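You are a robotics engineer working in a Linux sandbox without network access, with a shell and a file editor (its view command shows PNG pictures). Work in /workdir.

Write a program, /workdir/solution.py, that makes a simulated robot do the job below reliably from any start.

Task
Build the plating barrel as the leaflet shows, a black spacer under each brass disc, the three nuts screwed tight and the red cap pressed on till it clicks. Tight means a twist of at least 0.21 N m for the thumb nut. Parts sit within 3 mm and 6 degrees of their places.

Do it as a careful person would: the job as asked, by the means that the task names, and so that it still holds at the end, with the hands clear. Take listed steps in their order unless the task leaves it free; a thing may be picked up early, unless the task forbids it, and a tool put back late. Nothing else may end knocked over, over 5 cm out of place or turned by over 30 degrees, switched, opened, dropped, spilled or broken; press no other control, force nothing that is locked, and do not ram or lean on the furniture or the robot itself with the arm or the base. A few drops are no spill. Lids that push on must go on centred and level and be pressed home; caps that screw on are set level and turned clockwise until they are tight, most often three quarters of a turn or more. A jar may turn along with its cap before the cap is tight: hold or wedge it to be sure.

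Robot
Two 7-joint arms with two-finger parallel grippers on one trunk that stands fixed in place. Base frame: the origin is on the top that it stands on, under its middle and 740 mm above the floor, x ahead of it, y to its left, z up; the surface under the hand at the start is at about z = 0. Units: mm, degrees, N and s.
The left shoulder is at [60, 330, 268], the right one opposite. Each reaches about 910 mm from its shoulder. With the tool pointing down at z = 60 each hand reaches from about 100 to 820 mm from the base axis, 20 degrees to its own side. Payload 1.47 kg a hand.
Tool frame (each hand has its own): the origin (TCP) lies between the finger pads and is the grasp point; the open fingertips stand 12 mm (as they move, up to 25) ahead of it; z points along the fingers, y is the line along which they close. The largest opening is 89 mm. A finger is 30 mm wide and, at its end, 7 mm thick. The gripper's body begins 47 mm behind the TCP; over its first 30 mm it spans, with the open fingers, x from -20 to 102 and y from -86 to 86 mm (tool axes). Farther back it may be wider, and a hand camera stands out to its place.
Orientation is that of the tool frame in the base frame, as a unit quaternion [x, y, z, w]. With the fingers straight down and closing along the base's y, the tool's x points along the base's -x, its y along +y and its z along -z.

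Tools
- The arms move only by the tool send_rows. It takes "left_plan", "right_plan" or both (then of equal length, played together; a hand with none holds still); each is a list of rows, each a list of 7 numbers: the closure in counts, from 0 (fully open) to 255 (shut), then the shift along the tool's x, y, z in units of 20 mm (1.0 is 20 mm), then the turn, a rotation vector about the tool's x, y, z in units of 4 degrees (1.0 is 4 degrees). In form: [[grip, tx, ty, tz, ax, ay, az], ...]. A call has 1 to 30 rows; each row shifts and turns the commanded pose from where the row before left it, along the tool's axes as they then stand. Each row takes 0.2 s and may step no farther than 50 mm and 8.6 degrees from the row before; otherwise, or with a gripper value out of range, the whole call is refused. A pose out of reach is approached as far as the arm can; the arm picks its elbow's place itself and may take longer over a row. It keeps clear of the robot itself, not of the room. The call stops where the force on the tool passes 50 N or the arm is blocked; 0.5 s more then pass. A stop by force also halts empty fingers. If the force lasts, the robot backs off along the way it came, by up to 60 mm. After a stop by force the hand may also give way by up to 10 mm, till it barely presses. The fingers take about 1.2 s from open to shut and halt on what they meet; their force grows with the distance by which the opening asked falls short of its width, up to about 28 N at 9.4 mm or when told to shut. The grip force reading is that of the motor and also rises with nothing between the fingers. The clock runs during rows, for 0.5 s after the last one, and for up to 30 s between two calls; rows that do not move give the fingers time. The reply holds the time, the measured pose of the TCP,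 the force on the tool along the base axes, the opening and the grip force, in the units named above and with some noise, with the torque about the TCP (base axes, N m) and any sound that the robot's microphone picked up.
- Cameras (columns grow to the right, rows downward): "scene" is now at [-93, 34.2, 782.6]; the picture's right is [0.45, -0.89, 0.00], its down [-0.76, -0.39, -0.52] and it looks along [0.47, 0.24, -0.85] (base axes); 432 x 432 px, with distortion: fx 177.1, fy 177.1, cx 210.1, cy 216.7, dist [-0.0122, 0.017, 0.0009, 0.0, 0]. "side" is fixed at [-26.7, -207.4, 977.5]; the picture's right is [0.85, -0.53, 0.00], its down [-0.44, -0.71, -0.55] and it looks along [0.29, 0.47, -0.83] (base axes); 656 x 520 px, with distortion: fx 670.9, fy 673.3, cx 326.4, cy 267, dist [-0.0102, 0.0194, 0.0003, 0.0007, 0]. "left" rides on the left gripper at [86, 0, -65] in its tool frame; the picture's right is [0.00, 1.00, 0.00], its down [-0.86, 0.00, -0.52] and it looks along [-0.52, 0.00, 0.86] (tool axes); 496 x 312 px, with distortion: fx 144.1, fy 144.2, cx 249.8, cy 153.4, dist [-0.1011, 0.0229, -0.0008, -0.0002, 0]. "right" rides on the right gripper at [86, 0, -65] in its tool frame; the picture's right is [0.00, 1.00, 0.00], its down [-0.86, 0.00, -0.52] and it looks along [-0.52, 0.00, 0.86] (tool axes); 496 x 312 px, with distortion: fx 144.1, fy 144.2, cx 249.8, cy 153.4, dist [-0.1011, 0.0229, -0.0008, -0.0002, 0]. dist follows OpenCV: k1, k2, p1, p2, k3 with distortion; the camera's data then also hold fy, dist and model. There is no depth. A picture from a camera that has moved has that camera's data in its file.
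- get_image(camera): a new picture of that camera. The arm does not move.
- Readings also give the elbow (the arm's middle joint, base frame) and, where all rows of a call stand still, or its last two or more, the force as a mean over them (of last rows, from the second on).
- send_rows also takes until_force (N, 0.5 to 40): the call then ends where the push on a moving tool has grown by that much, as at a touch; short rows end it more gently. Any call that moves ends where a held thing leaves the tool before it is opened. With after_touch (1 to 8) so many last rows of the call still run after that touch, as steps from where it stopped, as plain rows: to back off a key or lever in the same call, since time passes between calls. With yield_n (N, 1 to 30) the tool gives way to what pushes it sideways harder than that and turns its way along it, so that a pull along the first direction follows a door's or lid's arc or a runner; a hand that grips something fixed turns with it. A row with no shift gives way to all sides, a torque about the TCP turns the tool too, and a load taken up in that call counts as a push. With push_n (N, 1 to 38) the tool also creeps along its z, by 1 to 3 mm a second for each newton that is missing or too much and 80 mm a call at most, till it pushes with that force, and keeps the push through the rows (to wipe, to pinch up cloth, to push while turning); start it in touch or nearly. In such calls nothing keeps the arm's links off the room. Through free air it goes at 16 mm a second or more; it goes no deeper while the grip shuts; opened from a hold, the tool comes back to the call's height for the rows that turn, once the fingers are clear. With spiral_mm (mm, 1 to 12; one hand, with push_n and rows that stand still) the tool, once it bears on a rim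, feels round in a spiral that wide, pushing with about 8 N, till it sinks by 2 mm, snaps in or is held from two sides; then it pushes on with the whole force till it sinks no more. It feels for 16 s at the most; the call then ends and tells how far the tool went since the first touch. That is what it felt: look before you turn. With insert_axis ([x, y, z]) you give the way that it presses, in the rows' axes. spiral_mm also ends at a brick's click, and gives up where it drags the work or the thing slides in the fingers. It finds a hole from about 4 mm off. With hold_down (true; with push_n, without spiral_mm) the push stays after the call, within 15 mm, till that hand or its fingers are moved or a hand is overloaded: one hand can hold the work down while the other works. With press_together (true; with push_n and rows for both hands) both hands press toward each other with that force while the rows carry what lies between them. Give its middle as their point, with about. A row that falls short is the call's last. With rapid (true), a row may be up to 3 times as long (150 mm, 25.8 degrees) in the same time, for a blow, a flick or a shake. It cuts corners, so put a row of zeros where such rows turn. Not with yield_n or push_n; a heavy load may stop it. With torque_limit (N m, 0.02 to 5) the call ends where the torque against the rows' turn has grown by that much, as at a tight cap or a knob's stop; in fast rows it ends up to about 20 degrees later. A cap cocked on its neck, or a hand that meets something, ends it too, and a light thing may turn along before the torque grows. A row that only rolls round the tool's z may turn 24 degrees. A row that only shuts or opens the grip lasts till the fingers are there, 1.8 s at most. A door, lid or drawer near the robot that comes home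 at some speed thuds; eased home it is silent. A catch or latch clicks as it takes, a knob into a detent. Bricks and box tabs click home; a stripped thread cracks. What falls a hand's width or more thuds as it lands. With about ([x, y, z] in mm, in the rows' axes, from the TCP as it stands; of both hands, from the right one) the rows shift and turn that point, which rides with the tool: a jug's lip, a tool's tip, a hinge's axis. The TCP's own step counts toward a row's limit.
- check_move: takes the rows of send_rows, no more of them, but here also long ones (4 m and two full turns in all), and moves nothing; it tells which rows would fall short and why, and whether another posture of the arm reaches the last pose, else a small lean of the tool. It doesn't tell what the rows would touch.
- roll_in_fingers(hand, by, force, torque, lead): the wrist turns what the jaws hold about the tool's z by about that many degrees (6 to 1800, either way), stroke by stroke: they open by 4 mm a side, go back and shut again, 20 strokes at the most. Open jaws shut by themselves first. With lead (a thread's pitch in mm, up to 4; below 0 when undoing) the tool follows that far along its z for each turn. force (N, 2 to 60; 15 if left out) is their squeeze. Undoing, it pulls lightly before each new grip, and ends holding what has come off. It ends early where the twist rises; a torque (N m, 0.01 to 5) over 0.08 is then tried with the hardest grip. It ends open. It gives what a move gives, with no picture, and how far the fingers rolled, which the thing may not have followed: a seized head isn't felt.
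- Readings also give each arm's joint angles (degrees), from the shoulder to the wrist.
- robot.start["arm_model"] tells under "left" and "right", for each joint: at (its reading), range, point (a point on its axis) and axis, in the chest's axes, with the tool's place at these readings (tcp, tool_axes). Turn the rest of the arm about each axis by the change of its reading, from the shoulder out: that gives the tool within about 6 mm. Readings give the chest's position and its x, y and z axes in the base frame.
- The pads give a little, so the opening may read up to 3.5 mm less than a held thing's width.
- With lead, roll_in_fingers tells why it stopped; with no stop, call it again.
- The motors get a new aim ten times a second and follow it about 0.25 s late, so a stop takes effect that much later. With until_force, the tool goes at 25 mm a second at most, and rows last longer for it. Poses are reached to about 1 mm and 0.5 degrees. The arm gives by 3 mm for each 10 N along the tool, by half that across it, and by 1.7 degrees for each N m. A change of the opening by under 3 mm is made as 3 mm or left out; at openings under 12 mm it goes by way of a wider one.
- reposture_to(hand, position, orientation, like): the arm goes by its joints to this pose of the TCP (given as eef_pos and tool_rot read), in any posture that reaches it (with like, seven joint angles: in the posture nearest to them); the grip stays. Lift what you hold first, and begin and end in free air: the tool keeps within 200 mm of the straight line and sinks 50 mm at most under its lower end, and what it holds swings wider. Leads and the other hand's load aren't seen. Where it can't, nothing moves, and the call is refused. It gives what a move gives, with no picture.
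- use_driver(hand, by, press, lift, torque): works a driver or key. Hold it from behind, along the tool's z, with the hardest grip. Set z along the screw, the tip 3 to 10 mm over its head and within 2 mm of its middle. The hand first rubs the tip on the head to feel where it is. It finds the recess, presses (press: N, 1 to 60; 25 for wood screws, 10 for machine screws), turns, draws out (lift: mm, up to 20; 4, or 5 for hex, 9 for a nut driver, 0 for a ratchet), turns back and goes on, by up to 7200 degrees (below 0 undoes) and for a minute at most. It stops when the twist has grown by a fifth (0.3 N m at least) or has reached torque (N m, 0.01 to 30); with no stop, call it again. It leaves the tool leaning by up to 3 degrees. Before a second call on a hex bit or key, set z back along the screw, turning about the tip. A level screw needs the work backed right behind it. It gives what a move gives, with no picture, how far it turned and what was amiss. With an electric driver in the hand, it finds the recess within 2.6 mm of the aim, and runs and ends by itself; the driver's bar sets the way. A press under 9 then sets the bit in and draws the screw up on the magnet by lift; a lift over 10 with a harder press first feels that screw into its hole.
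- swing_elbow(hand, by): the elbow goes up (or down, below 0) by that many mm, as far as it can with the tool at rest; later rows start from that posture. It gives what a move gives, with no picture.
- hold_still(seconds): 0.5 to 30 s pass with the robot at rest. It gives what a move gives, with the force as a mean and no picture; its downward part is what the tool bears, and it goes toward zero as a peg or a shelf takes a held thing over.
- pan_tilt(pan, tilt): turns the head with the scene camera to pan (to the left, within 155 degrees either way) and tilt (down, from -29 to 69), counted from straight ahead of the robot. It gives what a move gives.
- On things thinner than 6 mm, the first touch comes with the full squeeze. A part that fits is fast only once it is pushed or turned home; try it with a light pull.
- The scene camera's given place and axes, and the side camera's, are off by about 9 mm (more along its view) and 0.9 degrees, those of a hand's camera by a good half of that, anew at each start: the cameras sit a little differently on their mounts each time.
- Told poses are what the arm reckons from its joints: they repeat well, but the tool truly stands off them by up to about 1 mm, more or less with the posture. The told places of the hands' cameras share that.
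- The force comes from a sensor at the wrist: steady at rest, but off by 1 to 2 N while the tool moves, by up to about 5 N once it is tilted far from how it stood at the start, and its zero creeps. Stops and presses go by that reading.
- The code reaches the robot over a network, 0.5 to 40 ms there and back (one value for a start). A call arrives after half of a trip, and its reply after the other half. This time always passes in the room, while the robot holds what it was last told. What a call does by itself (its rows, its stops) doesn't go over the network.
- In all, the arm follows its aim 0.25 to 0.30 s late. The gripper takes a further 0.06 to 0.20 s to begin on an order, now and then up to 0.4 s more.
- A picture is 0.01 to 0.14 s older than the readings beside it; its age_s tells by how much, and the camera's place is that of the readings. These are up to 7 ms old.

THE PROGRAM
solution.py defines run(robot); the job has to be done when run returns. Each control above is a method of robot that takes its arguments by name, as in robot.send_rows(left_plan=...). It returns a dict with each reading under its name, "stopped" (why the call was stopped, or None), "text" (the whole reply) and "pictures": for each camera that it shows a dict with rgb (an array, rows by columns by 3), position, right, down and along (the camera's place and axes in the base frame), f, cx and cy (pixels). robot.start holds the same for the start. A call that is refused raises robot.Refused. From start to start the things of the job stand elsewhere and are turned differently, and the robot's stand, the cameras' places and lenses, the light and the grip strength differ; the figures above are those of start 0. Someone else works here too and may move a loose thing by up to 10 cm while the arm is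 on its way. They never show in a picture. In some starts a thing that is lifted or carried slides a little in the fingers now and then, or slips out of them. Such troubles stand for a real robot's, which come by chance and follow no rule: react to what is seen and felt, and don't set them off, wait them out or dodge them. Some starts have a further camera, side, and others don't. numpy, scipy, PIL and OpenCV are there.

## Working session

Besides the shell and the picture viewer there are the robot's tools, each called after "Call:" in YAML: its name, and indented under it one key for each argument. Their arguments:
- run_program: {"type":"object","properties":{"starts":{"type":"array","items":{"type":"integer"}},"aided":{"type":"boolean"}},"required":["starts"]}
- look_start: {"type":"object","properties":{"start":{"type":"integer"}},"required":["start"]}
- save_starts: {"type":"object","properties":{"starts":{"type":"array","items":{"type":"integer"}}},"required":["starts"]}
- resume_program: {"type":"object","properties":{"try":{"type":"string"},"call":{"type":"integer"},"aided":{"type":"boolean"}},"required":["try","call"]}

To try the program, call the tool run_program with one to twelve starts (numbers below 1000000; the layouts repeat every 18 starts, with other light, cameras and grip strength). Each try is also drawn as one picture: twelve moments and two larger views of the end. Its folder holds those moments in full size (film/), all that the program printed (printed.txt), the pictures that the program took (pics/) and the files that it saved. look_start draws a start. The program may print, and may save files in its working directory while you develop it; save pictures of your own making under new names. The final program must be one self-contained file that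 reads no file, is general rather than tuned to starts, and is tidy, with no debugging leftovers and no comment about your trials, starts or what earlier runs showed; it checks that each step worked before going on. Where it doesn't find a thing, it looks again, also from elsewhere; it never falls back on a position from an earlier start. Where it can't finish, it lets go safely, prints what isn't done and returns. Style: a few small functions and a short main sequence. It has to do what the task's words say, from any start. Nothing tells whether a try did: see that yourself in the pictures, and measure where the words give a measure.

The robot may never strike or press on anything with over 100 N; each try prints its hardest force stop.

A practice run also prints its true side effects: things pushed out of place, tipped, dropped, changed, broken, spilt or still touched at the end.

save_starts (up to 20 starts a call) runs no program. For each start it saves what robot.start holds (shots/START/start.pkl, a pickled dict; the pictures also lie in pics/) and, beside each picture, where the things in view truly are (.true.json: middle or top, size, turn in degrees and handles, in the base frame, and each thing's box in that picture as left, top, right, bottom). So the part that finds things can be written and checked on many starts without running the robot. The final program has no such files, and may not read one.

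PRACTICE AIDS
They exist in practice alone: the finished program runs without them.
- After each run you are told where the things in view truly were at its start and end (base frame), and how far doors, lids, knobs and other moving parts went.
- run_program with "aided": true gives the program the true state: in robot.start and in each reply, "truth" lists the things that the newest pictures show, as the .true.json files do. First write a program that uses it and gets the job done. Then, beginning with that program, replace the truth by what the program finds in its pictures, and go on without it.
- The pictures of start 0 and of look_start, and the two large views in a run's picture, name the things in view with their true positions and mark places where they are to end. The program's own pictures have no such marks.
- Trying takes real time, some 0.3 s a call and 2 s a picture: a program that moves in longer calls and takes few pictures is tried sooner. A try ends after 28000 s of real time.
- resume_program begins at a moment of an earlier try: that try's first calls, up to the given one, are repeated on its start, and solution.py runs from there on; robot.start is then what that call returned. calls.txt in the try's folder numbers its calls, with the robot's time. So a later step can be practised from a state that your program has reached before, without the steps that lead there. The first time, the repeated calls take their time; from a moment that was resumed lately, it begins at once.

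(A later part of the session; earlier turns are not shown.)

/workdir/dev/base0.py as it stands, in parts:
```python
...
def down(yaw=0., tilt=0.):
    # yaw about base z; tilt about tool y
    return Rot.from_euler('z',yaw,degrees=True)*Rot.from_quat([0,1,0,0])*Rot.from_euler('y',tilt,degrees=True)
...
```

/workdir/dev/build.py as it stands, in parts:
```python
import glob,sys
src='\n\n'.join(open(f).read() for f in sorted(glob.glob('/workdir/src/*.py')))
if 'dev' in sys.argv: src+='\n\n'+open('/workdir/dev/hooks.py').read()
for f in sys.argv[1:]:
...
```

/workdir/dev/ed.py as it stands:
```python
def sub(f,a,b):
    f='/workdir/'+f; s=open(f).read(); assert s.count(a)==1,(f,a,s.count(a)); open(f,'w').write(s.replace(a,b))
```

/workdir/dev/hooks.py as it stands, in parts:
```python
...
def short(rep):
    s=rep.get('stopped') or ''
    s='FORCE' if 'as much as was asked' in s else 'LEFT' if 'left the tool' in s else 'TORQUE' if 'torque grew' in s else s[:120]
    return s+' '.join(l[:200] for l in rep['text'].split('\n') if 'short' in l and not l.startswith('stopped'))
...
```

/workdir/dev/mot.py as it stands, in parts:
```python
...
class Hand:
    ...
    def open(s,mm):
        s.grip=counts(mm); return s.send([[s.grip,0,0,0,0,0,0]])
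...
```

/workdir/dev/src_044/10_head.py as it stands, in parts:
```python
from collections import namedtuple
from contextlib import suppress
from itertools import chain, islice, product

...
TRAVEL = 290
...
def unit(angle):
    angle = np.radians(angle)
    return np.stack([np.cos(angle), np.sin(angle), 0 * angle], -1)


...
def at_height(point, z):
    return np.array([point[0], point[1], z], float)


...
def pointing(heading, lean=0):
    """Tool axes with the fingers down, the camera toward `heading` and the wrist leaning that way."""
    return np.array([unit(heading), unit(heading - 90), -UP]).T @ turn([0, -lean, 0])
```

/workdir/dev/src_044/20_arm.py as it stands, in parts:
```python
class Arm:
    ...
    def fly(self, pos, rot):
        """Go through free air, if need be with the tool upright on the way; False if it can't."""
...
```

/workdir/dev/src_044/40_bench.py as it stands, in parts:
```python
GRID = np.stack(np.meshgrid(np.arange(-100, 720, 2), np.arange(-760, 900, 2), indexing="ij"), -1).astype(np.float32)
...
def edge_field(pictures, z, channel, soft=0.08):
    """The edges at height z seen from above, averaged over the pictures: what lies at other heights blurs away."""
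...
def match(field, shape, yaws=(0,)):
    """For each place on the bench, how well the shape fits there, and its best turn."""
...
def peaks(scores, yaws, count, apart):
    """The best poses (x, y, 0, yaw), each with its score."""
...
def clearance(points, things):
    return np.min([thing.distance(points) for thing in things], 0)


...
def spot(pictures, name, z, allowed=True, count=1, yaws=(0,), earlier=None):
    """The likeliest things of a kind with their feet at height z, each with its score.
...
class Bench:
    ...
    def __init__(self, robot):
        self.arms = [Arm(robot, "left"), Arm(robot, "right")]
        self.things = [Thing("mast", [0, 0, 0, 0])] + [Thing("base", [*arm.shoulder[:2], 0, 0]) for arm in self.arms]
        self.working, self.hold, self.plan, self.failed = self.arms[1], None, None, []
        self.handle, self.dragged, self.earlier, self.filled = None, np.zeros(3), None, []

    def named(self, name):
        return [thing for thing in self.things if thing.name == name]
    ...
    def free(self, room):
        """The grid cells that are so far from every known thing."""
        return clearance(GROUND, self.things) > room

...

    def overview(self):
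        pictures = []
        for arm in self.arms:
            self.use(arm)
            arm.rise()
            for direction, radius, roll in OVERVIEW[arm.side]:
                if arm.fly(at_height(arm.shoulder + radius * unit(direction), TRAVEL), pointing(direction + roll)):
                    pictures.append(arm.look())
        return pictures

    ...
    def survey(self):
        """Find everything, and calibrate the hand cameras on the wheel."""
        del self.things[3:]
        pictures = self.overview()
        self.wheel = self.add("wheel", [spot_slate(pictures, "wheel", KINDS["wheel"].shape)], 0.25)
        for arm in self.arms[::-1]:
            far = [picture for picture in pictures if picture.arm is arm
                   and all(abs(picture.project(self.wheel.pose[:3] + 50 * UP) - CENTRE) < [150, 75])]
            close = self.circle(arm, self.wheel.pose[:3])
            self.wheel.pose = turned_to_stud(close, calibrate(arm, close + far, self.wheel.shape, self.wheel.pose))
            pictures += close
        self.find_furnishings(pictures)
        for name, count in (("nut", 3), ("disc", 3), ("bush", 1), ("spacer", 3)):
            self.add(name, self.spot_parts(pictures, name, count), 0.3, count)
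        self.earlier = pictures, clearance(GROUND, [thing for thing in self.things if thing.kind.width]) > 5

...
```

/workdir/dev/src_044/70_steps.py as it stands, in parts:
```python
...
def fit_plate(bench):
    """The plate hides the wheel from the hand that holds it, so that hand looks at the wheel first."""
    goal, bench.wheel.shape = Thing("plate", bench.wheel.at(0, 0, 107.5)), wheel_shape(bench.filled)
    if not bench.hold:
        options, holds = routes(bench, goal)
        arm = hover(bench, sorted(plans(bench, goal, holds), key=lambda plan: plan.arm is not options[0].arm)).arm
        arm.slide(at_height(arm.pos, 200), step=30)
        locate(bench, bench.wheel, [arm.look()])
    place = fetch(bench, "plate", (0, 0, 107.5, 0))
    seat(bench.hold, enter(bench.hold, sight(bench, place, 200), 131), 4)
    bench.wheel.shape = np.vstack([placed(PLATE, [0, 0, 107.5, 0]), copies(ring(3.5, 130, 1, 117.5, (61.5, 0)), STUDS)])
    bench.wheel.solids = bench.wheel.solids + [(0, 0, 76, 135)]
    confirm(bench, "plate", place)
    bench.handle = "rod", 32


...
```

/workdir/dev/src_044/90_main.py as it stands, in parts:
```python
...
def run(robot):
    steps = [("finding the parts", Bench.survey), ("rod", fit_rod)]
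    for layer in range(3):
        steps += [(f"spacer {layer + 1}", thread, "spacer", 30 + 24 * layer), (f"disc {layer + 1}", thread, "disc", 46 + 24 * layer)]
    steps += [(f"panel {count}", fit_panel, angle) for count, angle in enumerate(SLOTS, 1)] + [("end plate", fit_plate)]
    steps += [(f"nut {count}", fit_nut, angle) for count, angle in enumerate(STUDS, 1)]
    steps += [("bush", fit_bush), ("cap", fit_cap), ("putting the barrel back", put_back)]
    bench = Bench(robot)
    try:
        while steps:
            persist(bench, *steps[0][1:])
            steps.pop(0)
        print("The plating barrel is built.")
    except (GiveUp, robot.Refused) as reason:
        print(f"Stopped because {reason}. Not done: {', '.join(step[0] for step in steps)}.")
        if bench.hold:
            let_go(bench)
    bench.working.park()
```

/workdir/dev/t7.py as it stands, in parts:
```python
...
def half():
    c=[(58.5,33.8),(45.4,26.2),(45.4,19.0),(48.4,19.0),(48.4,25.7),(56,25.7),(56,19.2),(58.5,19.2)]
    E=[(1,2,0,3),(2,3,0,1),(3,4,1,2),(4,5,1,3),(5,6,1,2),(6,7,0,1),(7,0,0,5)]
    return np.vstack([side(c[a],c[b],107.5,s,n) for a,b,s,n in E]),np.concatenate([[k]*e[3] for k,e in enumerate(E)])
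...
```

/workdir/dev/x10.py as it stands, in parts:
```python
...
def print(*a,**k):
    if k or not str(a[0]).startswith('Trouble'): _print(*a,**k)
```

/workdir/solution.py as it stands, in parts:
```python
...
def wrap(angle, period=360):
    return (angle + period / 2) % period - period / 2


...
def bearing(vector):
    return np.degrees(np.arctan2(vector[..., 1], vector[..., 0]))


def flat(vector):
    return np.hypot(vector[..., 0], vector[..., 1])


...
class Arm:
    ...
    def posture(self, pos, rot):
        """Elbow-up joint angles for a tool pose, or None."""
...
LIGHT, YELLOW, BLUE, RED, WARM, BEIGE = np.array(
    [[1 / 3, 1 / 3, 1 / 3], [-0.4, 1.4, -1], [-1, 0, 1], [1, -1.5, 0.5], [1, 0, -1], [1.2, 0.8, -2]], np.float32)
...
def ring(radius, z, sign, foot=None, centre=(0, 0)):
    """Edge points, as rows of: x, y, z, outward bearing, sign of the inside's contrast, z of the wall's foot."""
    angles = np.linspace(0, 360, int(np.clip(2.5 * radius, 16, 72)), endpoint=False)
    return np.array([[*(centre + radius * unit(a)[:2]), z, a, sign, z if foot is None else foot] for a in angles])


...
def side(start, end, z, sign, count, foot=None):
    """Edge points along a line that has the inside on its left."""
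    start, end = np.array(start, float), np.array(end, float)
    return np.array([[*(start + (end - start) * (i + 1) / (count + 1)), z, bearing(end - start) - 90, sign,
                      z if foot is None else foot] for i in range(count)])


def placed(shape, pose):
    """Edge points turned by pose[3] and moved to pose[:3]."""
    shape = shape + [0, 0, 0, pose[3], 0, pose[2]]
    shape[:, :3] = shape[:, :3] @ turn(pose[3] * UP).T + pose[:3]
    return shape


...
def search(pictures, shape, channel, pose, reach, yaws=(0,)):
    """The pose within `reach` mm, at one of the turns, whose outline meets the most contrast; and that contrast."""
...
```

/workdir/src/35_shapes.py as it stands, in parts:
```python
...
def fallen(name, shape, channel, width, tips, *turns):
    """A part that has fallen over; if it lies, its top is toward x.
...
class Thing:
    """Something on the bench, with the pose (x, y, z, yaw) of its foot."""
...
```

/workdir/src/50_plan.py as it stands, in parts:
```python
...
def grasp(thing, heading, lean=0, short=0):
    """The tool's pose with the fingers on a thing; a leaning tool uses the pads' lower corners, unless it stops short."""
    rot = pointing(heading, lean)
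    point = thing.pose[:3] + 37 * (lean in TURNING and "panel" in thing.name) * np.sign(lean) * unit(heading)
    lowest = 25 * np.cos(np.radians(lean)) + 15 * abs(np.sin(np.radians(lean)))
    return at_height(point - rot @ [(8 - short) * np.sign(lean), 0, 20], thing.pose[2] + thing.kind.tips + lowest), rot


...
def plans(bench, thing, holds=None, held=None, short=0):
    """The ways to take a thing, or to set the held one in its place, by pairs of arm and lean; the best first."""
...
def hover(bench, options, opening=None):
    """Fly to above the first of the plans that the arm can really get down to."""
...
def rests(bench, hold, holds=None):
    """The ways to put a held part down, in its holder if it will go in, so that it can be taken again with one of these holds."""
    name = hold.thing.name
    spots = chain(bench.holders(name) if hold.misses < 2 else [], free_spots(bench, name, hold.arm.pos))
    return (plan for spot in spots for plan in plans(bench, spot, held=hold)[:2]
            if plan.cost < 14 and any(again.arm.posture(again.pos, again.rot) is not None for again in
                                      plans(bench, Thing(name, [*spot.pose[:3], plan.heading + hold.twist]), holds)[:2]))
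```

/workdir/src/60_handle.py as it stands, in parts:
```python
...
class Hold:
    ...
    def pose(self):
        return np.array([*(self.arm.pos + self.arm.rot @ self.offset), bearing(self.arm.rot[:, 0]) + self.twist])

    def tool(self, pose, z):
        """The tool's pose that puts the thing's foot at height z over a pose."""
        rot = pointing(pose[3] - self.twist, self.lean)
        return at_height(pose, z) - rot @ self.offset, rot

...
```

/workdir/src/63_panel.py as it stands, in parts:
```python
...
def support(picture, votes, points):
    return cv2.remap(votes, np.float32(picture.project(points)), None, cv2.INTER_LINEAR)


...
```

View /workdir/runs/045_start48/film.png

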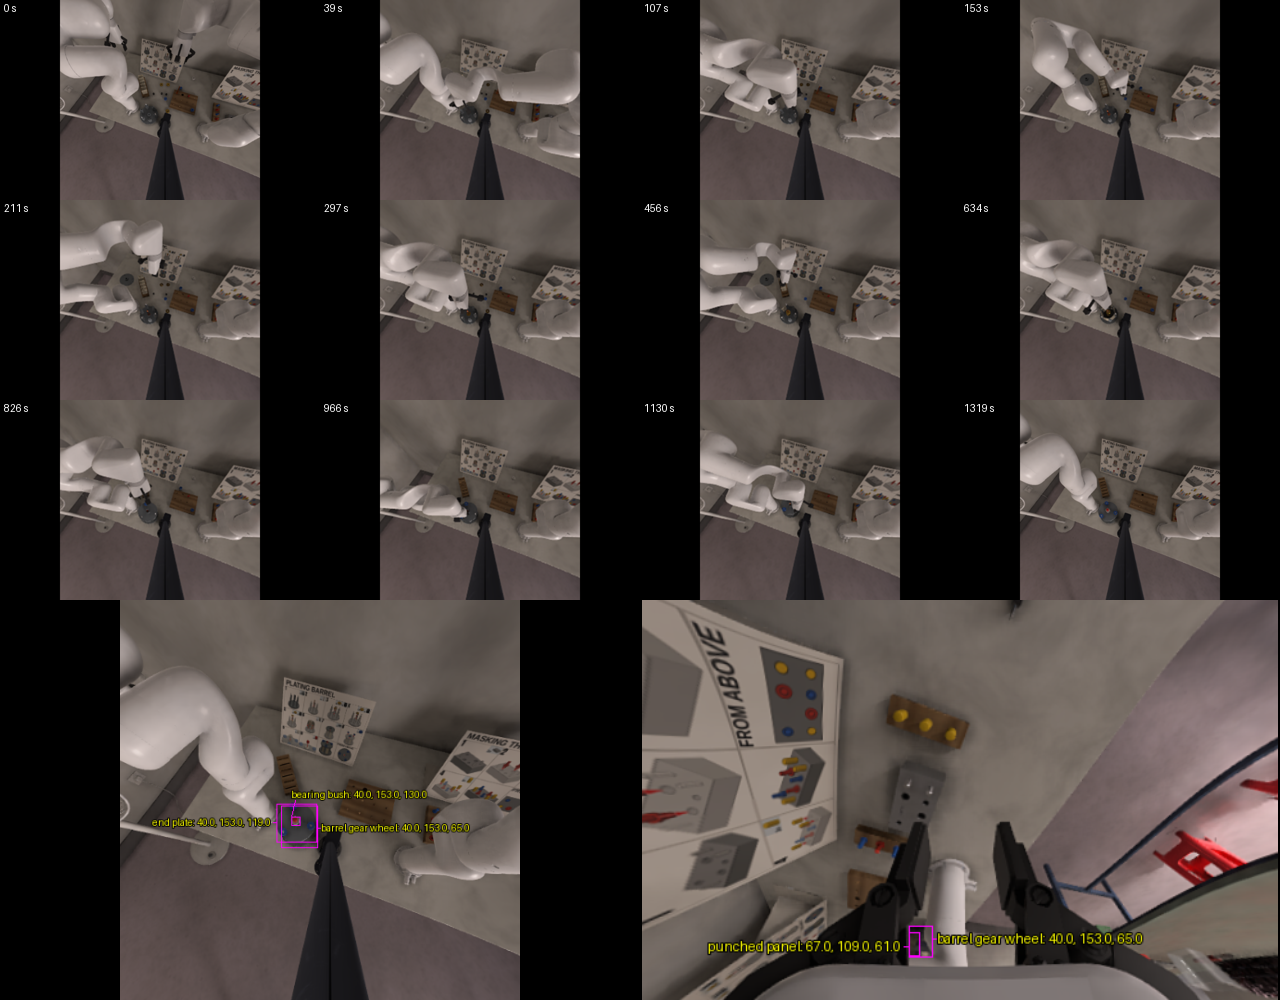

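```bash
cd /workdir && for s in 38 39 40 41 42 43 44 45 47 48 49; do echo "$s $(grep 'tighten True' runs/045_start$s/log.txt | awk '{printf "%s/%s z%s; ", $(NF-5), $(NF-4), $NF}') $(grep -h 'snap' runs/045_start$s/log.txt | cut -c1-75 | tail -1) cracks:$(grep -c crack runs/045_start$s/moves.txt)"; done
cat > /tmp/e.py <<'E'
import sys; sys.path.insert(0,'/workdir/dev')
from ed import sub
sub('src/10_head.py','from collections import namedtuple\n','''"""Build the plating barrel with two arms, guided by the hand cameras and the force at the wrists.

Lengths are in mm and angles in degrees. A pose is (x, y, z, yaw) in the base frame.
"""
from collections import namedtuple
''')
sub('src/10_head.py','import chain, islice, product','import chain, cycle, islice, product')
sub('src/40_bench.py','''        self.handle, self.dragged, self.earlier, self.filled = None, np.zeros(3), None, []
''','''        self.handle, self.dragged, self.earlier, self.filled = None, np.zeros(3), None, []
        self.shifts = cycle((0, 30, 60))  # a survey that is repeated looks from other places
''')
sub('src/40_bench.py','def overview(self):','def overview(self, shift=0):')
sub('src/40_bench.py','''                if arm.fly(at_height(arm.shoulder + radius * unit(direction), TRAVEL), pointing(direction + roll)):
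''','''                place = arm.shoulder + (radius - shift) * unit(direction)
                if arm.fly(at_height(place, TRAVEL), pointing(direction + roll - shift / 2)):
''')
sub('src/40_bench.py','''        pictures = self.overview()
        self.wheel =''','''        pictures = self.overview(next(self.shifts))
        self.wheel =''')
sub('src/70_steps.py','''        arm = hover(bench, sorted(plans(bench, goal, holds), key=lambda plan: plan.arm is not options[0].arm)).arm
''','''        carrier = options[0].arm if options else None
        arm = hover(bench, sorted(plans(bench, goal, holds), key=lambda plan: plan.arm is not carrier)).arm
''')
sub('src/90_main.py','''    except (GiveUp, robot.Refused) as reason:
''','''    except Exception as reason:  # whatever went wrong, nothing may stay in a hand
''')
E
python3 /tmp/e.py; python3 dev/build.py; python3 dev/t64.py; awk 'length($0)>125 {print FILENAME": "FNR": "length($0)}' src/*.py
```

```text
38 0.28/0.37 z147.7; 0.33/0.36 z148.2; 0.26/0.31 z146.0;  1041.2 #685   ! r [306.7 170.7 172.9] F [ 0.  -0.5  2.1] T [0.01, 0.04, 0.0 cracks:0
39 0.20/0.19 z144.0; 0.09/0.24 z144.4; 0.25/0.28 z144.1;  1189.7 #781   ! r [278.9  36.3 172.3] F [ 1.5 -0.1  0.1] T [-0.01, -0.05, - cracks:0
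40 0.27/0.30 z148.7; 0.19/0.32 z147.1; 0.14/0.31 z145.2;  1248.2 #839   ! r [290.9  39.8 172. ] F [ 0.6 -1.5  1.4] T [0.09, 0.2, 0.02 cracks:0
41 0.19/0.30 z147.5; 0.22/0.36 z147.0; 0.31/0.28 z146.9;   994.5 #652   ! r [259.3 144.4 172.5] F [-1.  -2.1 18.1] T [-0.04, -0.04, - cracks:0
42 0.16/0.27 z145.4; 0.30/0.28 z146.7; 0.11/0.29 z145.8;  1143.2 #737   ! r [247.   93.4 171.6] F [-0.3  0.   0.7] T [0.09, -0.09, 0. cracks:0
43 0.18/0.35 z145.8; 0.28/0.31 z148.2; 0.25/0.28 z146.6;  1070.8 #707   ! r [199.   46.1 171.9] F [-0.1 -0.3  0.3] T [0.1, 0.05, 0.02 cracks:0
44 0.16/0.29 z147.3; 0.17/0.34 z146.5; 0.24/0.30 z145.9;  1238.0 #797   ! r [277.7 144.  171.5] F [0.3 0.5 1.2] T [0.05, -0.06, 0.02] cracks:0
45 0.17/0.30 z146.3; 0.23/0.19 z145.3; 0.15/0.27 z146.5;  1184.7 #799   ! l [242.2 250.8 172.3] F [-0.9  0.7  0.7] T [0.03, 0.0, -0.0 cracks:0
47 0.24/0.30 z147.6; 0.14/0.27 z146.3; 0.16/0.24 z145.1;  1251.5 #816   ! r [223.4  47.1 172. ] F [-0.5  1.3  1.1] T [-0.17, -0.06, - cracks:0
48 0.21/0.30 z145.2; 0.16/0.28 z147.1; 0.18/0.33 z146.8;  1283.9 #852   ! l [ 93.5 151.5 172.4] F [-0.2  1.4  0.9] T [0.02, 0.02, 0.0 cracks:0
49 0.31/0.37 z148.4; 0.12/0.31 z147.0; 0.25/0.27 z148.1;  1024.4 #693   ! r [ 218.4 -165.7  171.4] F [ 0.2 -0.2  1.3] T [0.1, 0.28, - cracks:0
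undefined set()
unused ['run'] []
src/35_shapes.py: 25: 129
src/35_shapes.py: 57: 129
src/35_shapes.py: 86: 138
src/35_shapes.py: 87: 127
src/40_bench.py: 60: 132
src/40_bench.py: 228: 129
src/50_plan.py: 46: 127
src/50_plan.py: 106: 135
src/50_plan.py: 120: 130
src/60_handle.py: 150: 128
src/60_handle.py: 194: 131
src/60_handle.py: 212: 128
src/63_panel.py: 15: 126
src/63_panel.py: 76: 128
src/63_panel.py: 81: 127
src/63_panel.py: 83: 128
src/63_panel.py: 85: 126
src/63_panel.py: 92: 126
src/63_panel.py: 96: 126
src/90_main.py: 34: 133
```

```bash
cd /workdir && for s in 39 45 47 42; do echo == $s; grep 'tighten' runs/045_start$s/log.txt | cut -c1-200; done; t=$(grep -m1 'tighten True' runs/045_start39/log.txt | awk '{print $1}'); awk -v t=$t '$1>t-32 && $1<=t+1' runs/045_start39/moves.txt | cut -c1-170
```

```text
== 39
 740.8 #511   tighten False 0.20 0.18 0.20 0.22 0.25 rest -0.01 z 145.2
 756.2 #521   tighten False 0.20 0.18 0.20 0.22 0.25 0.16 0.22 0.15 0.25 0.22 rest -0.01 z 143.0
 771.3 #531   tighten True 0.20 0.18 0.20 0.22 0.25 0.16 0.22 0.15 0.25 0.22 0.14 0.25 0.12 0.20 0.19 rest 0.00 z 144.0
 912.8 #605   tighten False 0.15 0.27 0.19 0.21 0.22 rest -0.02 z 146.1
 928.0 #615   tighten False 0.15 0.27 0.19 0.21 0.22 0.18 0.17 0.24 0.14 0.22 rest -0.01 z 144.1
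 942.8 #625   tighten True 0.15 0.27 0.19 0.21 0.22 0.18 0.17 0.24 0.14 0.22 0.20 0.12 0.26 0.09 0.24 rest -0.01 z 144.4
1095.8 #712   tighten False 0.14 0.08 0.29 0.19 0.26 rest -0.01 z 145.1
1110.8 #722   tighten False 0.14 0.08 0.29 0.19 0.26 0.24 0.19 0.24 0.20 0.18 rest -0.01 z 144.2
1125.7 #732   tighten True 0.14 0.08 0.29 0.19 0.26 0.24 0.19 0.24 0.20 0.18 0.20 0.22 0.21 0.25 0.28 rest -0.01 z 144.1
== 45
 785.4 #535   tighten True 0.15 0.22 0.30 0.17 0.30 rest -0.01 z 146.3
 964.0 #659   tighten False 0.23 0.22 0.16 0.19 0.24 rest -0.01 z 147.1
 979.2 #669   tighten False 0.23 0.22 0.16 0.19 0.24 0.16 0.21 0.19 0.26 0.25 rest -0.02 z 146.4
 994.9 #679   tighten True 0.23 0.22 0.16 0.19 0.24 0.16 0.21 0.19 0.26 0.25 0.16 0.24 0.13 0.23 0.19 rest -0.01 z 145.3
1121.4 #750   tighten True 0.16 0.30 0.15 0.27 rest -0.01 z 146.5
== 47
 822.1 #556   tighten False 0.16 0.29 0.22 0.13 0.24 rest 0.00 z 144.8
 830.3 #562   tighten True 0.16 0.29 0.22 0.13 0.24 0.30 rest 0.00 z 147.6
 965.1 #638   tighten False 0.20 0.21 0.21 0.17 0.30 rest 0.00 z 146.6
 978.4 #647   tighten True 0.20 0.21 0.21 0.17 0.30 0.18 0.18 0.14 0.27 rest 0.00 z 146.3
1151.5 #745   tighten False 0.17 0.25 0.21 0.21 0.22 rest 0.00 z 145.4
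1166.2 #755   tighten False 0.17 0.25 0.21 0.21 0.22 0.19 0.22 0.21 0.22 0.24 rest 0.00 z 144.3
1181.2 #765   tighten True 0.17 0.25 0.21 0.21 0.22 0.19 0.22 0.21 0.22 0.24 0.21 0.16 0.23 0.16 0.24 rest 0.00 z 145.1
== 42
 743.0 #496   tighten True 0.13 0.23 0.37 0.16 0.27 rest 0.01 z 145.4
 907.4 #591   tighten True 0.24 0.23 0.30 0.28 rest 0.00 z 146.7
1069.0 #680   tighten False 0.13 0.23 0.25 0.29 0.26 rest 0.01 z 145.2
1080.8 #688   tighten True 0.13 0.23 0.25 0.29 0.26 0.25 0.11 0.29 rest 0.01 z 145.8
 740.8 #511 send r [276.8  97.5 145.2] F [-1.2 -3.2  6.4] T [-0.14, -0.05, 0.24] op 29.1 21.7 {'push_n': 6}  
 742.8 #512 send r [276.8  97.5 145.1] F [-0.3  0.5 -0.2] T [-0.08, -0.02, -0.01] op 40.8 0.0   
 744.0 #513 send r [275.5  97.3 142.1] F [-0.1  0.6 -0.2] T [-0.09, 0.01, -0.01] op 40.8 0.0   
 744.9 #514 send r [275.7  96.8 147.5] F [ 0.   0.7 -0.4] T [-0.11, 0.03, -0.01] op 40.8 0.1   
 746.0 #515 send r [275.6  97.5 147.6] F [-0.4  2.9 -0.2] T [-0.02, 0.11, -0.02] op 29.9 21.9   
 747.4 #516 send r [275.7  97.5 147.6] F [-2.2 -1.7  6.7] T [-0.08, 0.08, 0.02] op 29.9 21.7 {'push_n': 6}  
 749.1 #517 send r [276.7  97.9 146.8] F [-0.9  1.3  4.7] T [-0.07, -0.03, 0.15] op 29.6 22.1 {'push_n': 6}  
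 750.9 #518 send r [276.5  97.7 145.7] F [-0.7  0.8  5.4] T [-0.13, 0.04, 0.21] op 29.9 21.5 {'push_n': 6}  
 752.6 #519 send r [276.9  97.7 144.9] F [-0.2  1.   4.8] T [-0.14, -0.07, 0.14] op 29.6 21.6 {'push_n': 6}  
 754.4 #520 send r [277.3  97.6 144.1] F [-0.9 -2.   7.8] T [-0.22, 0.03, 0.24] op 29.9 21.6 {'push_n': 6}  
 756.2 #521 send r [277.8  97.1 143. ] F [-0.8 -1.6  5.8] T [-0.14, 0.02, 0.21] op 29.6 21.4 {'push_n': 6}  
 757.7 #522 send r [277.8  97.1 143. ] F [-0.3  0.5 -0.5] T [-0.09, -0.03, -0.01] op 40.3 0.0   
 758.9 #523 send r [276.   97.  140.6] F [-1.2 -0.2  2.2] T [-0.11, -0.07, -0.03] op 40.8 0.0   
 759.8 #524 send r [275.9  97.4 148.4] F [ 0.1  0.6 -0.6] T [-0.1, 0.03, 0.0] op 40.3 0.0   
 761.2 #525 send r [275.8  97.3 148.2] F [-0.4  0.1 -0.4] T [-0.08, -0.01, 0.04] op 29.6 22.4   
 762.5 #526 send r [275.8  97.3 148.2] F [-1.9 -3.1  6.4] T [-0.16, 0.04, 0.02] op 29.6 22.0 {'push_n': 6}  
 764.3 #527 send r [276.6  98.1 147.5] F [ 0.2 -1.5  5.2] T [-0.15, -0.09, 0.14] op 29.9 22.0 {'push_n': 6}  
 766.0 #528 send r [277.1  98.1 146.5] F [ 0.1 -3.6  8.2] T [-0.21, -0.03, 0.25] op 29.6 22.0 {'push_n': 6}  
 767.8 #529 send r [277.1  97.8 145.5] F [ 0.4 -2.   5. ] T [-0.13, -0.04, 0.12] op 29.6 21.5 {'push_n': 6}  
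 769.5 #530 send r [276.9  97.9 144.6] F [-0.4 -2.8  6.9] T [-0.12, -0.06, 0.2] op 29.9 21.8 {'push_n': 6}  
 771.3 #531 send r [276.1  98.1 144. ] F [ 0.2 -3.2  4.8] T [-0.11, -0.06, 0.19] op 29.6 22.2 {'push_n': 6}  
```

```bash
cd /workdir && awk 'length($0)>120 {print FILENAME":"FNR": "$0}' src/*.py | sed 's/^src\///'
```

```text
35_shapes.py:25:         half = np.vstack([half[half[:, 4] == 0], side((54.4, 0), (54.4, 20), 106, 1, 3), side((49.6, 20), (49.6, 0), 106, 1, 3)])
35_shapes.py:43: UPRIGHTS = np.array([[x, 2.5 * way, z, 90 * way, 1, z] for x in (-23, 23) for way in (-1, 1) for z in range(30, 90, 12)])
35_shapes.py:45: # solids: half length, half width, rounding, top; tips: height of the fingertips in a grip; lip: its edge as seen in a grip
35_shapes.py:52:     "leaflet": Kind([(0, 215, 0, 275)], np.vstack([side((0, 210), (0, -210), 3, 1, 40), side((0, -210), (14, -210), 3, 1, 4),
35_shapes.py:57:     "plate": Kind([(0, 0, 76, 10), (0, 0, 19, 24)], np.vstack([PLATE, copies(HOLE, STUDS)]), LIGHT, 37.5, 11.5, HOLE, 120, (0,)),
35_shapes.py:58:     "panel": Kind([(24, 2.5, 0, 90)], np.vstack([PANEL, UPRIGHTS]), LIGHT, 4.8, 76, side((23.5, -2), (23.5, 2), 0, 1, 3),
35_shapes.py:67:     "bush": Kind([(0, 0, 16, 22)], np.vstack([ring(16, 22, 1, 12), ring(5.5, 22, -1)]), LIGHT, 32, 14, ring(5.5, 22, -1)),
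35_shapes.py:83: fallen("lying rod", np.vstack([roller(-65, 66, 5, 9, 1), roller(-55, -52, 12, 12, 1)]), RED, 10, 1, "rod", 8.8, 65, 93.4)
35_shapes.py:86: fallen("lying nut", np.vstack([roller(-5.5, 5.5, 14.3, 15, 1), roller(-10.5, -5.5, 8, 15, 1, [180])]), BLUE, 29.6, 8, "nut", 15, 10.5, 90)
35_shapes.py:87: fallen("lying bush", np.vstack([roller(-5, 5, 16, 16, 1), roller(-17, -5, 9, 16, 1, [180])]), LIGHT, 32, 9, "bush", 16, 17, 90)
40_bench.py:35:         scores.append(sum(cv2.filter2D(field[..., i], -1, kernel[..., i], borderType=cv2.BORDER_CONSTANT) for i in (0, 1)))
40_bench.py:60:     scores, yaws = match(edge_field(pictures, z, WARM + LIGHT / 3, 0.04), np.vstack([ring(radius, 0, -1), ring(radius + 4, 0, -1)]))
40_bench.py:86:             for pose, score in peaks(np.where(allowed, scores, -1), turns, count, max(25, 1.5 * flat(kind.shape).max()))]
40_bench.py:194:         self.things += [leaflet for leaflet, score in spot(pictures, "leaflet", 0, self.free(15) & (GRID[..., 0] > 300), 2,
40_bench.py:228:                 turned = wrap(found.pose[3] - thing.pose[3], 180 if thing.name == "rack" else 60 if thing is self.wheel else 120)
50_plan.py:9:     body = [(-50, 30, -260), (-58, 18, -131), (-58, 18, -75), (-27, 45, -75), (-20, 50, -47), (20, 50, -47), (30, 45, -85),
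50_plan.py:18:     """The tool's pose with the fingers on a thing; a leaning tool uses the pads' lower corners, unless it stops short."""
50_plan.py:46:         pos, rot = held.tool([*thing.pose[:3], heading + twist], thing.pose[2]) if held else grasp(thing, heading, lean, short)
50_plan.py:106:     return clearance(placed(thing.shape, thing.pose)[:, :3] * [1, 1, 0], [other for other in bench.things if other is not thing]).min()
50_plan.py:120:     """The ways to put a held part down, in its holder if it will go in, so that it can be taken again with one of these holds."""
50_plan.py:125:                                       plans(bench, Thing(name, [*spot.pose[:3], plan.heading + hold.twist]), holds)[:2]))
60_handle.py:34:         """See how the thing sits. The camera tells it only across its line of sight; if low, it has likely slid down."""
60_handle.py:49:         """Take the thing to be so much farther along the line of sight, if it can have slid so far and still be held."""
60_handle.py:78:     pose = search(pictures, thing.shape, thing.kind.channel, thing.pose, reach, (-4, -2, 0, 2, 4) if turning else (0,))[0]
60_handle.py:136:     """The ways to pick up a part for this place, the best first; and the holds that can set it there, with their costs."""
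60_handle.py:150:     _, arm, handle, heading, *_ = hover(bench, plans(bench, Thing(name, bench.wheel.at(0, 0, z)), product(bench.arms, [0])), 44)
60_handle.py:194:     plan = hover(bench, sorted(plans(bench, goal, held=bench.hold), key=lambda plan: plan.cost - inward @ unit(plan.heading) / 10))
60_handle.py:212:     """The rod's holes are too shallow to tell a rod that has slid from one that is stuck: it first touches down beside them."""
63_panel.py:15:         corners = np.array([panel.at(*corner)[:3] for corner in product((-x - 1, x + 1), (-y - 0.5, y + 0.5), (-2, top + 2))])
63_panel.py:37:     hints = sum(support(picture, cv2.dilate(votes, np.ones((5, 5))), cells) / np.sum((cells - picture.camera()[0]) ** 2, 2)
63_panel.py:76:     """Ways to take a panel that lies askew: by its faces if it is steep, else by its sides. They reach down till they touch."""
63_panel.py:81:             grabs.append((at_height(top.mean(0), top[:, 2].min()), across + 90, np.ptp(top @ unit(across)), 2 - depth / 15, 8))
63_panel.py:83:         grabs = [(middle + along * axes[:, 2] - (24 * abs(axes[2, 0]) + 2.5) * UP, bearing(axes[:, 2]), 48, abs(along) / 15, 18)
63_panel.py:85:     options = [plan._replace(cost=plan.cost + extra, pos=plan.pos - deeper * UP) for point, yaw, width, extra, deeper in grabs
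63_panel.py:92:     """Ways to press on a panel and draw it toward open ground, with the shift. The fingertips hold only along their width."""
63_panel.py:96:         return (50 * np.sum(np.mean(path < 1, 1)) + flat(way) / 10 + flat(end.pose[:2] - np.clip(end.pose[:2], *bench.area()))
63_panel.py:105:     touches = [plan for point in spots for plan in plans(bench, probe(point, bearing(axes[:, 2]), width=-14, period=30))]
63_panel.py:106:     for way in sorted((reach * unit(angle) for reach in (40, 70, 100, 130) for angle in range(0, 360, 15)), key=bother)[:20]:
63_panel.py:109:                          key=lambda plan: plan.cost + flat(plan.thing.pose[:3] - middle - 20 * lead) / 10 + plan.pos[2] / 10)
65_recover.py:14:         pose, score = search(pictures, kind.shape, kind.channel, suspect.pose, 3 if name == "rod" else 8, turns_to_try(name))
65_recover.py:21:     """Where a part may be: where it was just laid, or else where the pictures show something like it, in any posture."""
65_recover.py:59:     """Find a thing again. A part that has fallen over is brought into the open and stood up, a quarter turn at a time."""
70_steps.py:49:     """Turn slowly and bear down, so that the barrel cannot turn along; True once the nut has twice taken enough twist."""
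90_main.py:34:         steps += [(f"spacer {layer + 1}", thread, "spacer", 30 + 24 * layer), (f"disc {layer + 1}", thread, "disc", 46 + 24 * layer)]
```

```bash
cd /workdir && python3 dev/build.py && cp solution.py /tmp/before.py && cat > /tmp/e.py <<'E'
import sys; sys.path.insert(0,'/workdir/dev')
from ed import sub
def br(f,line_start,at,indent):
    """break the line that holds line_start before `at`"""
    p='/workdir/src/'+f; L=open(p).read().split('\n'); i=[k for k,l in enumerate(L) if line_start in l and len(l)>120]
    assert len(i)==1,(f,line_start,i); l=L[i[0]]; k=l.rindex(at)
    ind=indent if isinstance(indent,int) else l.index(indent)
    L[i[0]]=l[:k].rstrip()+'\n'+' '*ind+l[k:]; open(p,'w').write('\n'.join(L))
f='35_shapes.py'
br(f,'half = np.vstack([half[half','side((54.4, 0)','half[half')
br(f,'UPRIGHTS =','for x in','[x, 2.5')
sub('src/'+f,'# solids: half length, half width, rounding, top; tips: height of the fingertips in a grip; lip: its edge as seen in a grip','# solids: (half length, half width, rounding, top) of each; width: between the fingers;\n# tips: height of the fingertips in a grip; lip: the edge that the hand camera sees in a grip')
sub('src/'+f,'''np.vstack([side((0, 210), (0, -210), 3, 1, 40), side((0, -210), (14, -210), 3, 1, 4),
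                                                   side((14, 210), (0, 210), 3, 1, 4)])),''','''np.vstack([side((0, 210), (0, -210), 3, 1, 40),
                                                   side((0, -210), (14, -210), 3, 1, 4),
                                                   side((14, 210), (0, 210), 3, 1, 4)])),''')
br(f,'"plate": Kind','LIGHT, 37.5',18)
sub('src/'+f,'''LIGHT, 4.8, 76, side((23.5, -2), (23.5, 2), 0, 1, 3),
                  180,''','''LIGHT, 4.8, 76,
                  side((23.5, -2), (23.5, 2), 0, 1, 3), 180,''')
br(f,'"bush": Kind','ring(5.5, 22, -1)),',17)
br(f,'fallen("lying rod"','"rod", 8.8',7); br(f,'fallen("lying nut"','"nut", 15',7); br(f,'fallen("lying bush"','"bush", 16',7)
f='40_bench.py'
br(f,'scores.append(sum','for i in','cv2.filter2D')
br(f,'scores, yaws = match(edge_field(pictures, z, WARM','np.vstack','edge_field')
br(f,'for pose, score in peaks(np.where(allowed, scores, -1), turns','max(25','np.where')
sub('src/'+f,'''        self.things += [leaflet for leaflet, score in spot(pictures, "leaflet", 0, self.free(15) & (GRID[..., 0] > 300), 2,
                                                           range(-25, 26)) if score > 0.38]''','''        self.things += [leaflet for leaflet, score
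                        in spot(pictures, "leaflet", 0, self.free(15) & (GRID[..., 0] > 300), 2, range(-25, 26))
                        if score > 0.38]''')
br(f,'turned = wrap(found','180 if','found.pose[3]')
f='50_plan.py'
sub('src/'+f,'''(20, 50, -47), (30, 45, -85),
            (55, 15, -100), (73, 15, -72), (90, 15, -62), (110, 15, -92), (50, 30, -170), (50, 30, -260)]''','''(20, 50, -47),
            (30, 45, -85), (55, 15, -100), (73, 15, -72), (90, 15, -62), (110, 15, -92), (50, 30, -170), (50, 30, -260)]''')
sub('src/'+f,"The tool's pose with the fingers on a thing; a leaning tool uses the pads' lower corners, unless it stops short.","The tool's pose with the fingers on a thing; leaning, it uses the pads' lower corners, unless it stops short.")
sub('src/'+f,'''        pos, rot = held.tool([*thing.pose[:3], heading + twist], thing.pose[2]) if held else grasp(thing, heading, lean, short)''','''        pos, rot = (held.tool([*thing.pose[:3], heading + twist], thing.pose[2]) if held
                    else grasp(thing, heading, lean, short))''')
br(f,'return clearance(placed(thing.shape','[other for','placed(thing')
sub('src/'+f,"The ways to put a held part down, in its holder if it will go in, so that it can be taken again with one of these holds.","The ways to put a held part down, best in its holder, so that it can be taken again with one of these holds.")
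sub('src/'+f,'''            if plan.cost < 14 and any(again.arm.posture(again.pos, again.rot) is not None for again in
                                      plans(bench, Thing(name, [*spot.pose[:3], plan.heading + hold.twist]), holds)[:2]))''','''            if plan.cost < 14 and any(
                again.arm.posture(again.pos, again.rot) is not None
                for again in plans(bench, Thing(name, [*spot.pose[:3], plan.heading + hold.twist]), holds)[:2]))''')
f='60_handle.py'
sub('src/'+f,"See how the thing sits. The camera tells it only across its line of sight; if low, it has likely slid down.","See how the thing sits. The camera tells that only across its line of sight; if low, it has slid down.")
sub('src/'+f,"Take the thing to be so much farther along the line of sight, if it can have slid so far and still be held.","Take the thing to be so much farther along the line of sight, if the fingers could still hold it there.")
br(f,'pose = search(pictures, thing.shape','(-4, -2','pictures,')
sub('src/'+f,"The ways to pick up a part for this place, the best first; and the holds that can set it there, with their costs.","The ways to pick up a part for this place, the best first; and the cost of each hold that can set it there.")
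br(f,'_, arm, handle, heading','bench, plans(',8)
br(f,'plan = hover(bench, sorted(plans(bench, goal, held','key=lambda','plans(bench, goal')
sub('src/'+f,"The rod's holes are too shallow to tell a rod that has slid from one that is stuck: it first touches down beside them.","The rod's holes are too shallow to tell a slid rod from a stuck one, so it first touches down beside them.")
f='63_panel.py'
br(f,'corners = np.array([panel.at','for corner in','panel.at')
br(f,'hints = sum(support','/ np.sum','support(picture')
sub('src/'+f,"Ways to take a panel that lies askew: by its faces if it is steep, else by its sides. They reach down till they touch.","Ways to take a panel that lies askew, reaching down till they touch: by its faces if steep, else by its sides.")
br(f,'grabs.append((at_height','2 - depth','at_height')
sub('src/'+f,'''bearing(axes[:, 2]), 48, abs(along) / 15, 18)
                 for along''','''bearing(axes[:, 2]), 48,
                  abs(along) / 15, 18) for along''')
br(f,'options = [plan._replace','for point, yaw','plan._replace')
sub('src/'+f,"Ways to press on a panel and draw it toward open ground, with the shift. The fingertips hold only along their width.","Ways to press on a panel and draw it into the open, with the shift. The tips hold only along their width.")
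br(f,'return (50 * np.sum','+ flat(end','50 * np')
br(f,'touches = [plan for point','for plan in plans','plan for point')
br(f,'for way in sorted((reach','key=bother','(reach * unit')
sub('src/'+f,'''                         key=lambda plan: plan.cost + flat(plan.thing.pose[:3] - middle - 20 * lead) / 10 + plan.pos[2] / 10)''','''                         key=lambda plan: (plan.cost + flat(plan.thing.pose[:3] - middle - 20 * lead) / 10
                                           + plan.pos[2] / 10))''')
f='65_recover.py'
br(f,'pose, score = search(pictures, kind.shape','turns_to_try','pictures,')
sub('src/'+f,"Where a part may be: where it was just laid, or else where the pictures show something like it, in any posture.","Where a part may be: where it was just laid, or where the pictures show something like it, in any posture.")
sub('src/'+f,"Find a thing again. A part that has fallen over is brought into the open and stood up, a quarter turn at a time.","Find a thing again. A part that has fallen over is brought into the open and stood up by quarter turns.")
sub('src/70_steps.py',"Turn slowly and bear down, so that the barrel cannot turn along; True once the nut has twice taken enough twist.","Turn slowly and bear down, so that the barrel stays put; True once the nut has twice taken enough twist.")
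br('90_main.py','steps += [(f"spacer','(f"disc','(f"spacer')
E
python3 /tmp/e.py; python3 dev/build.py; python3 dev/t64.py; awk 'length($0)>120 {print FILENAME":"FNR": "length($0)}' src/*.py; python3 - <<'E'
import ast
def norm(f):
    t=ast.parse(open(f).read())
    for n in ast.walk(t):
        if isinstance(n,(ast.FunctionDef,ast.ClassDef,ast.Module)) and ast.get_docstring(n): n.body=n.body[1:]
    return ast.dump(t)
print(norm('/tmp/before.py')==norm('/workdir/solution.py'))
E
grep -n "open(\|pickle\|truth\|DEV" solution.py
```

```text
undefined set()
unused ['run'] []
True
```

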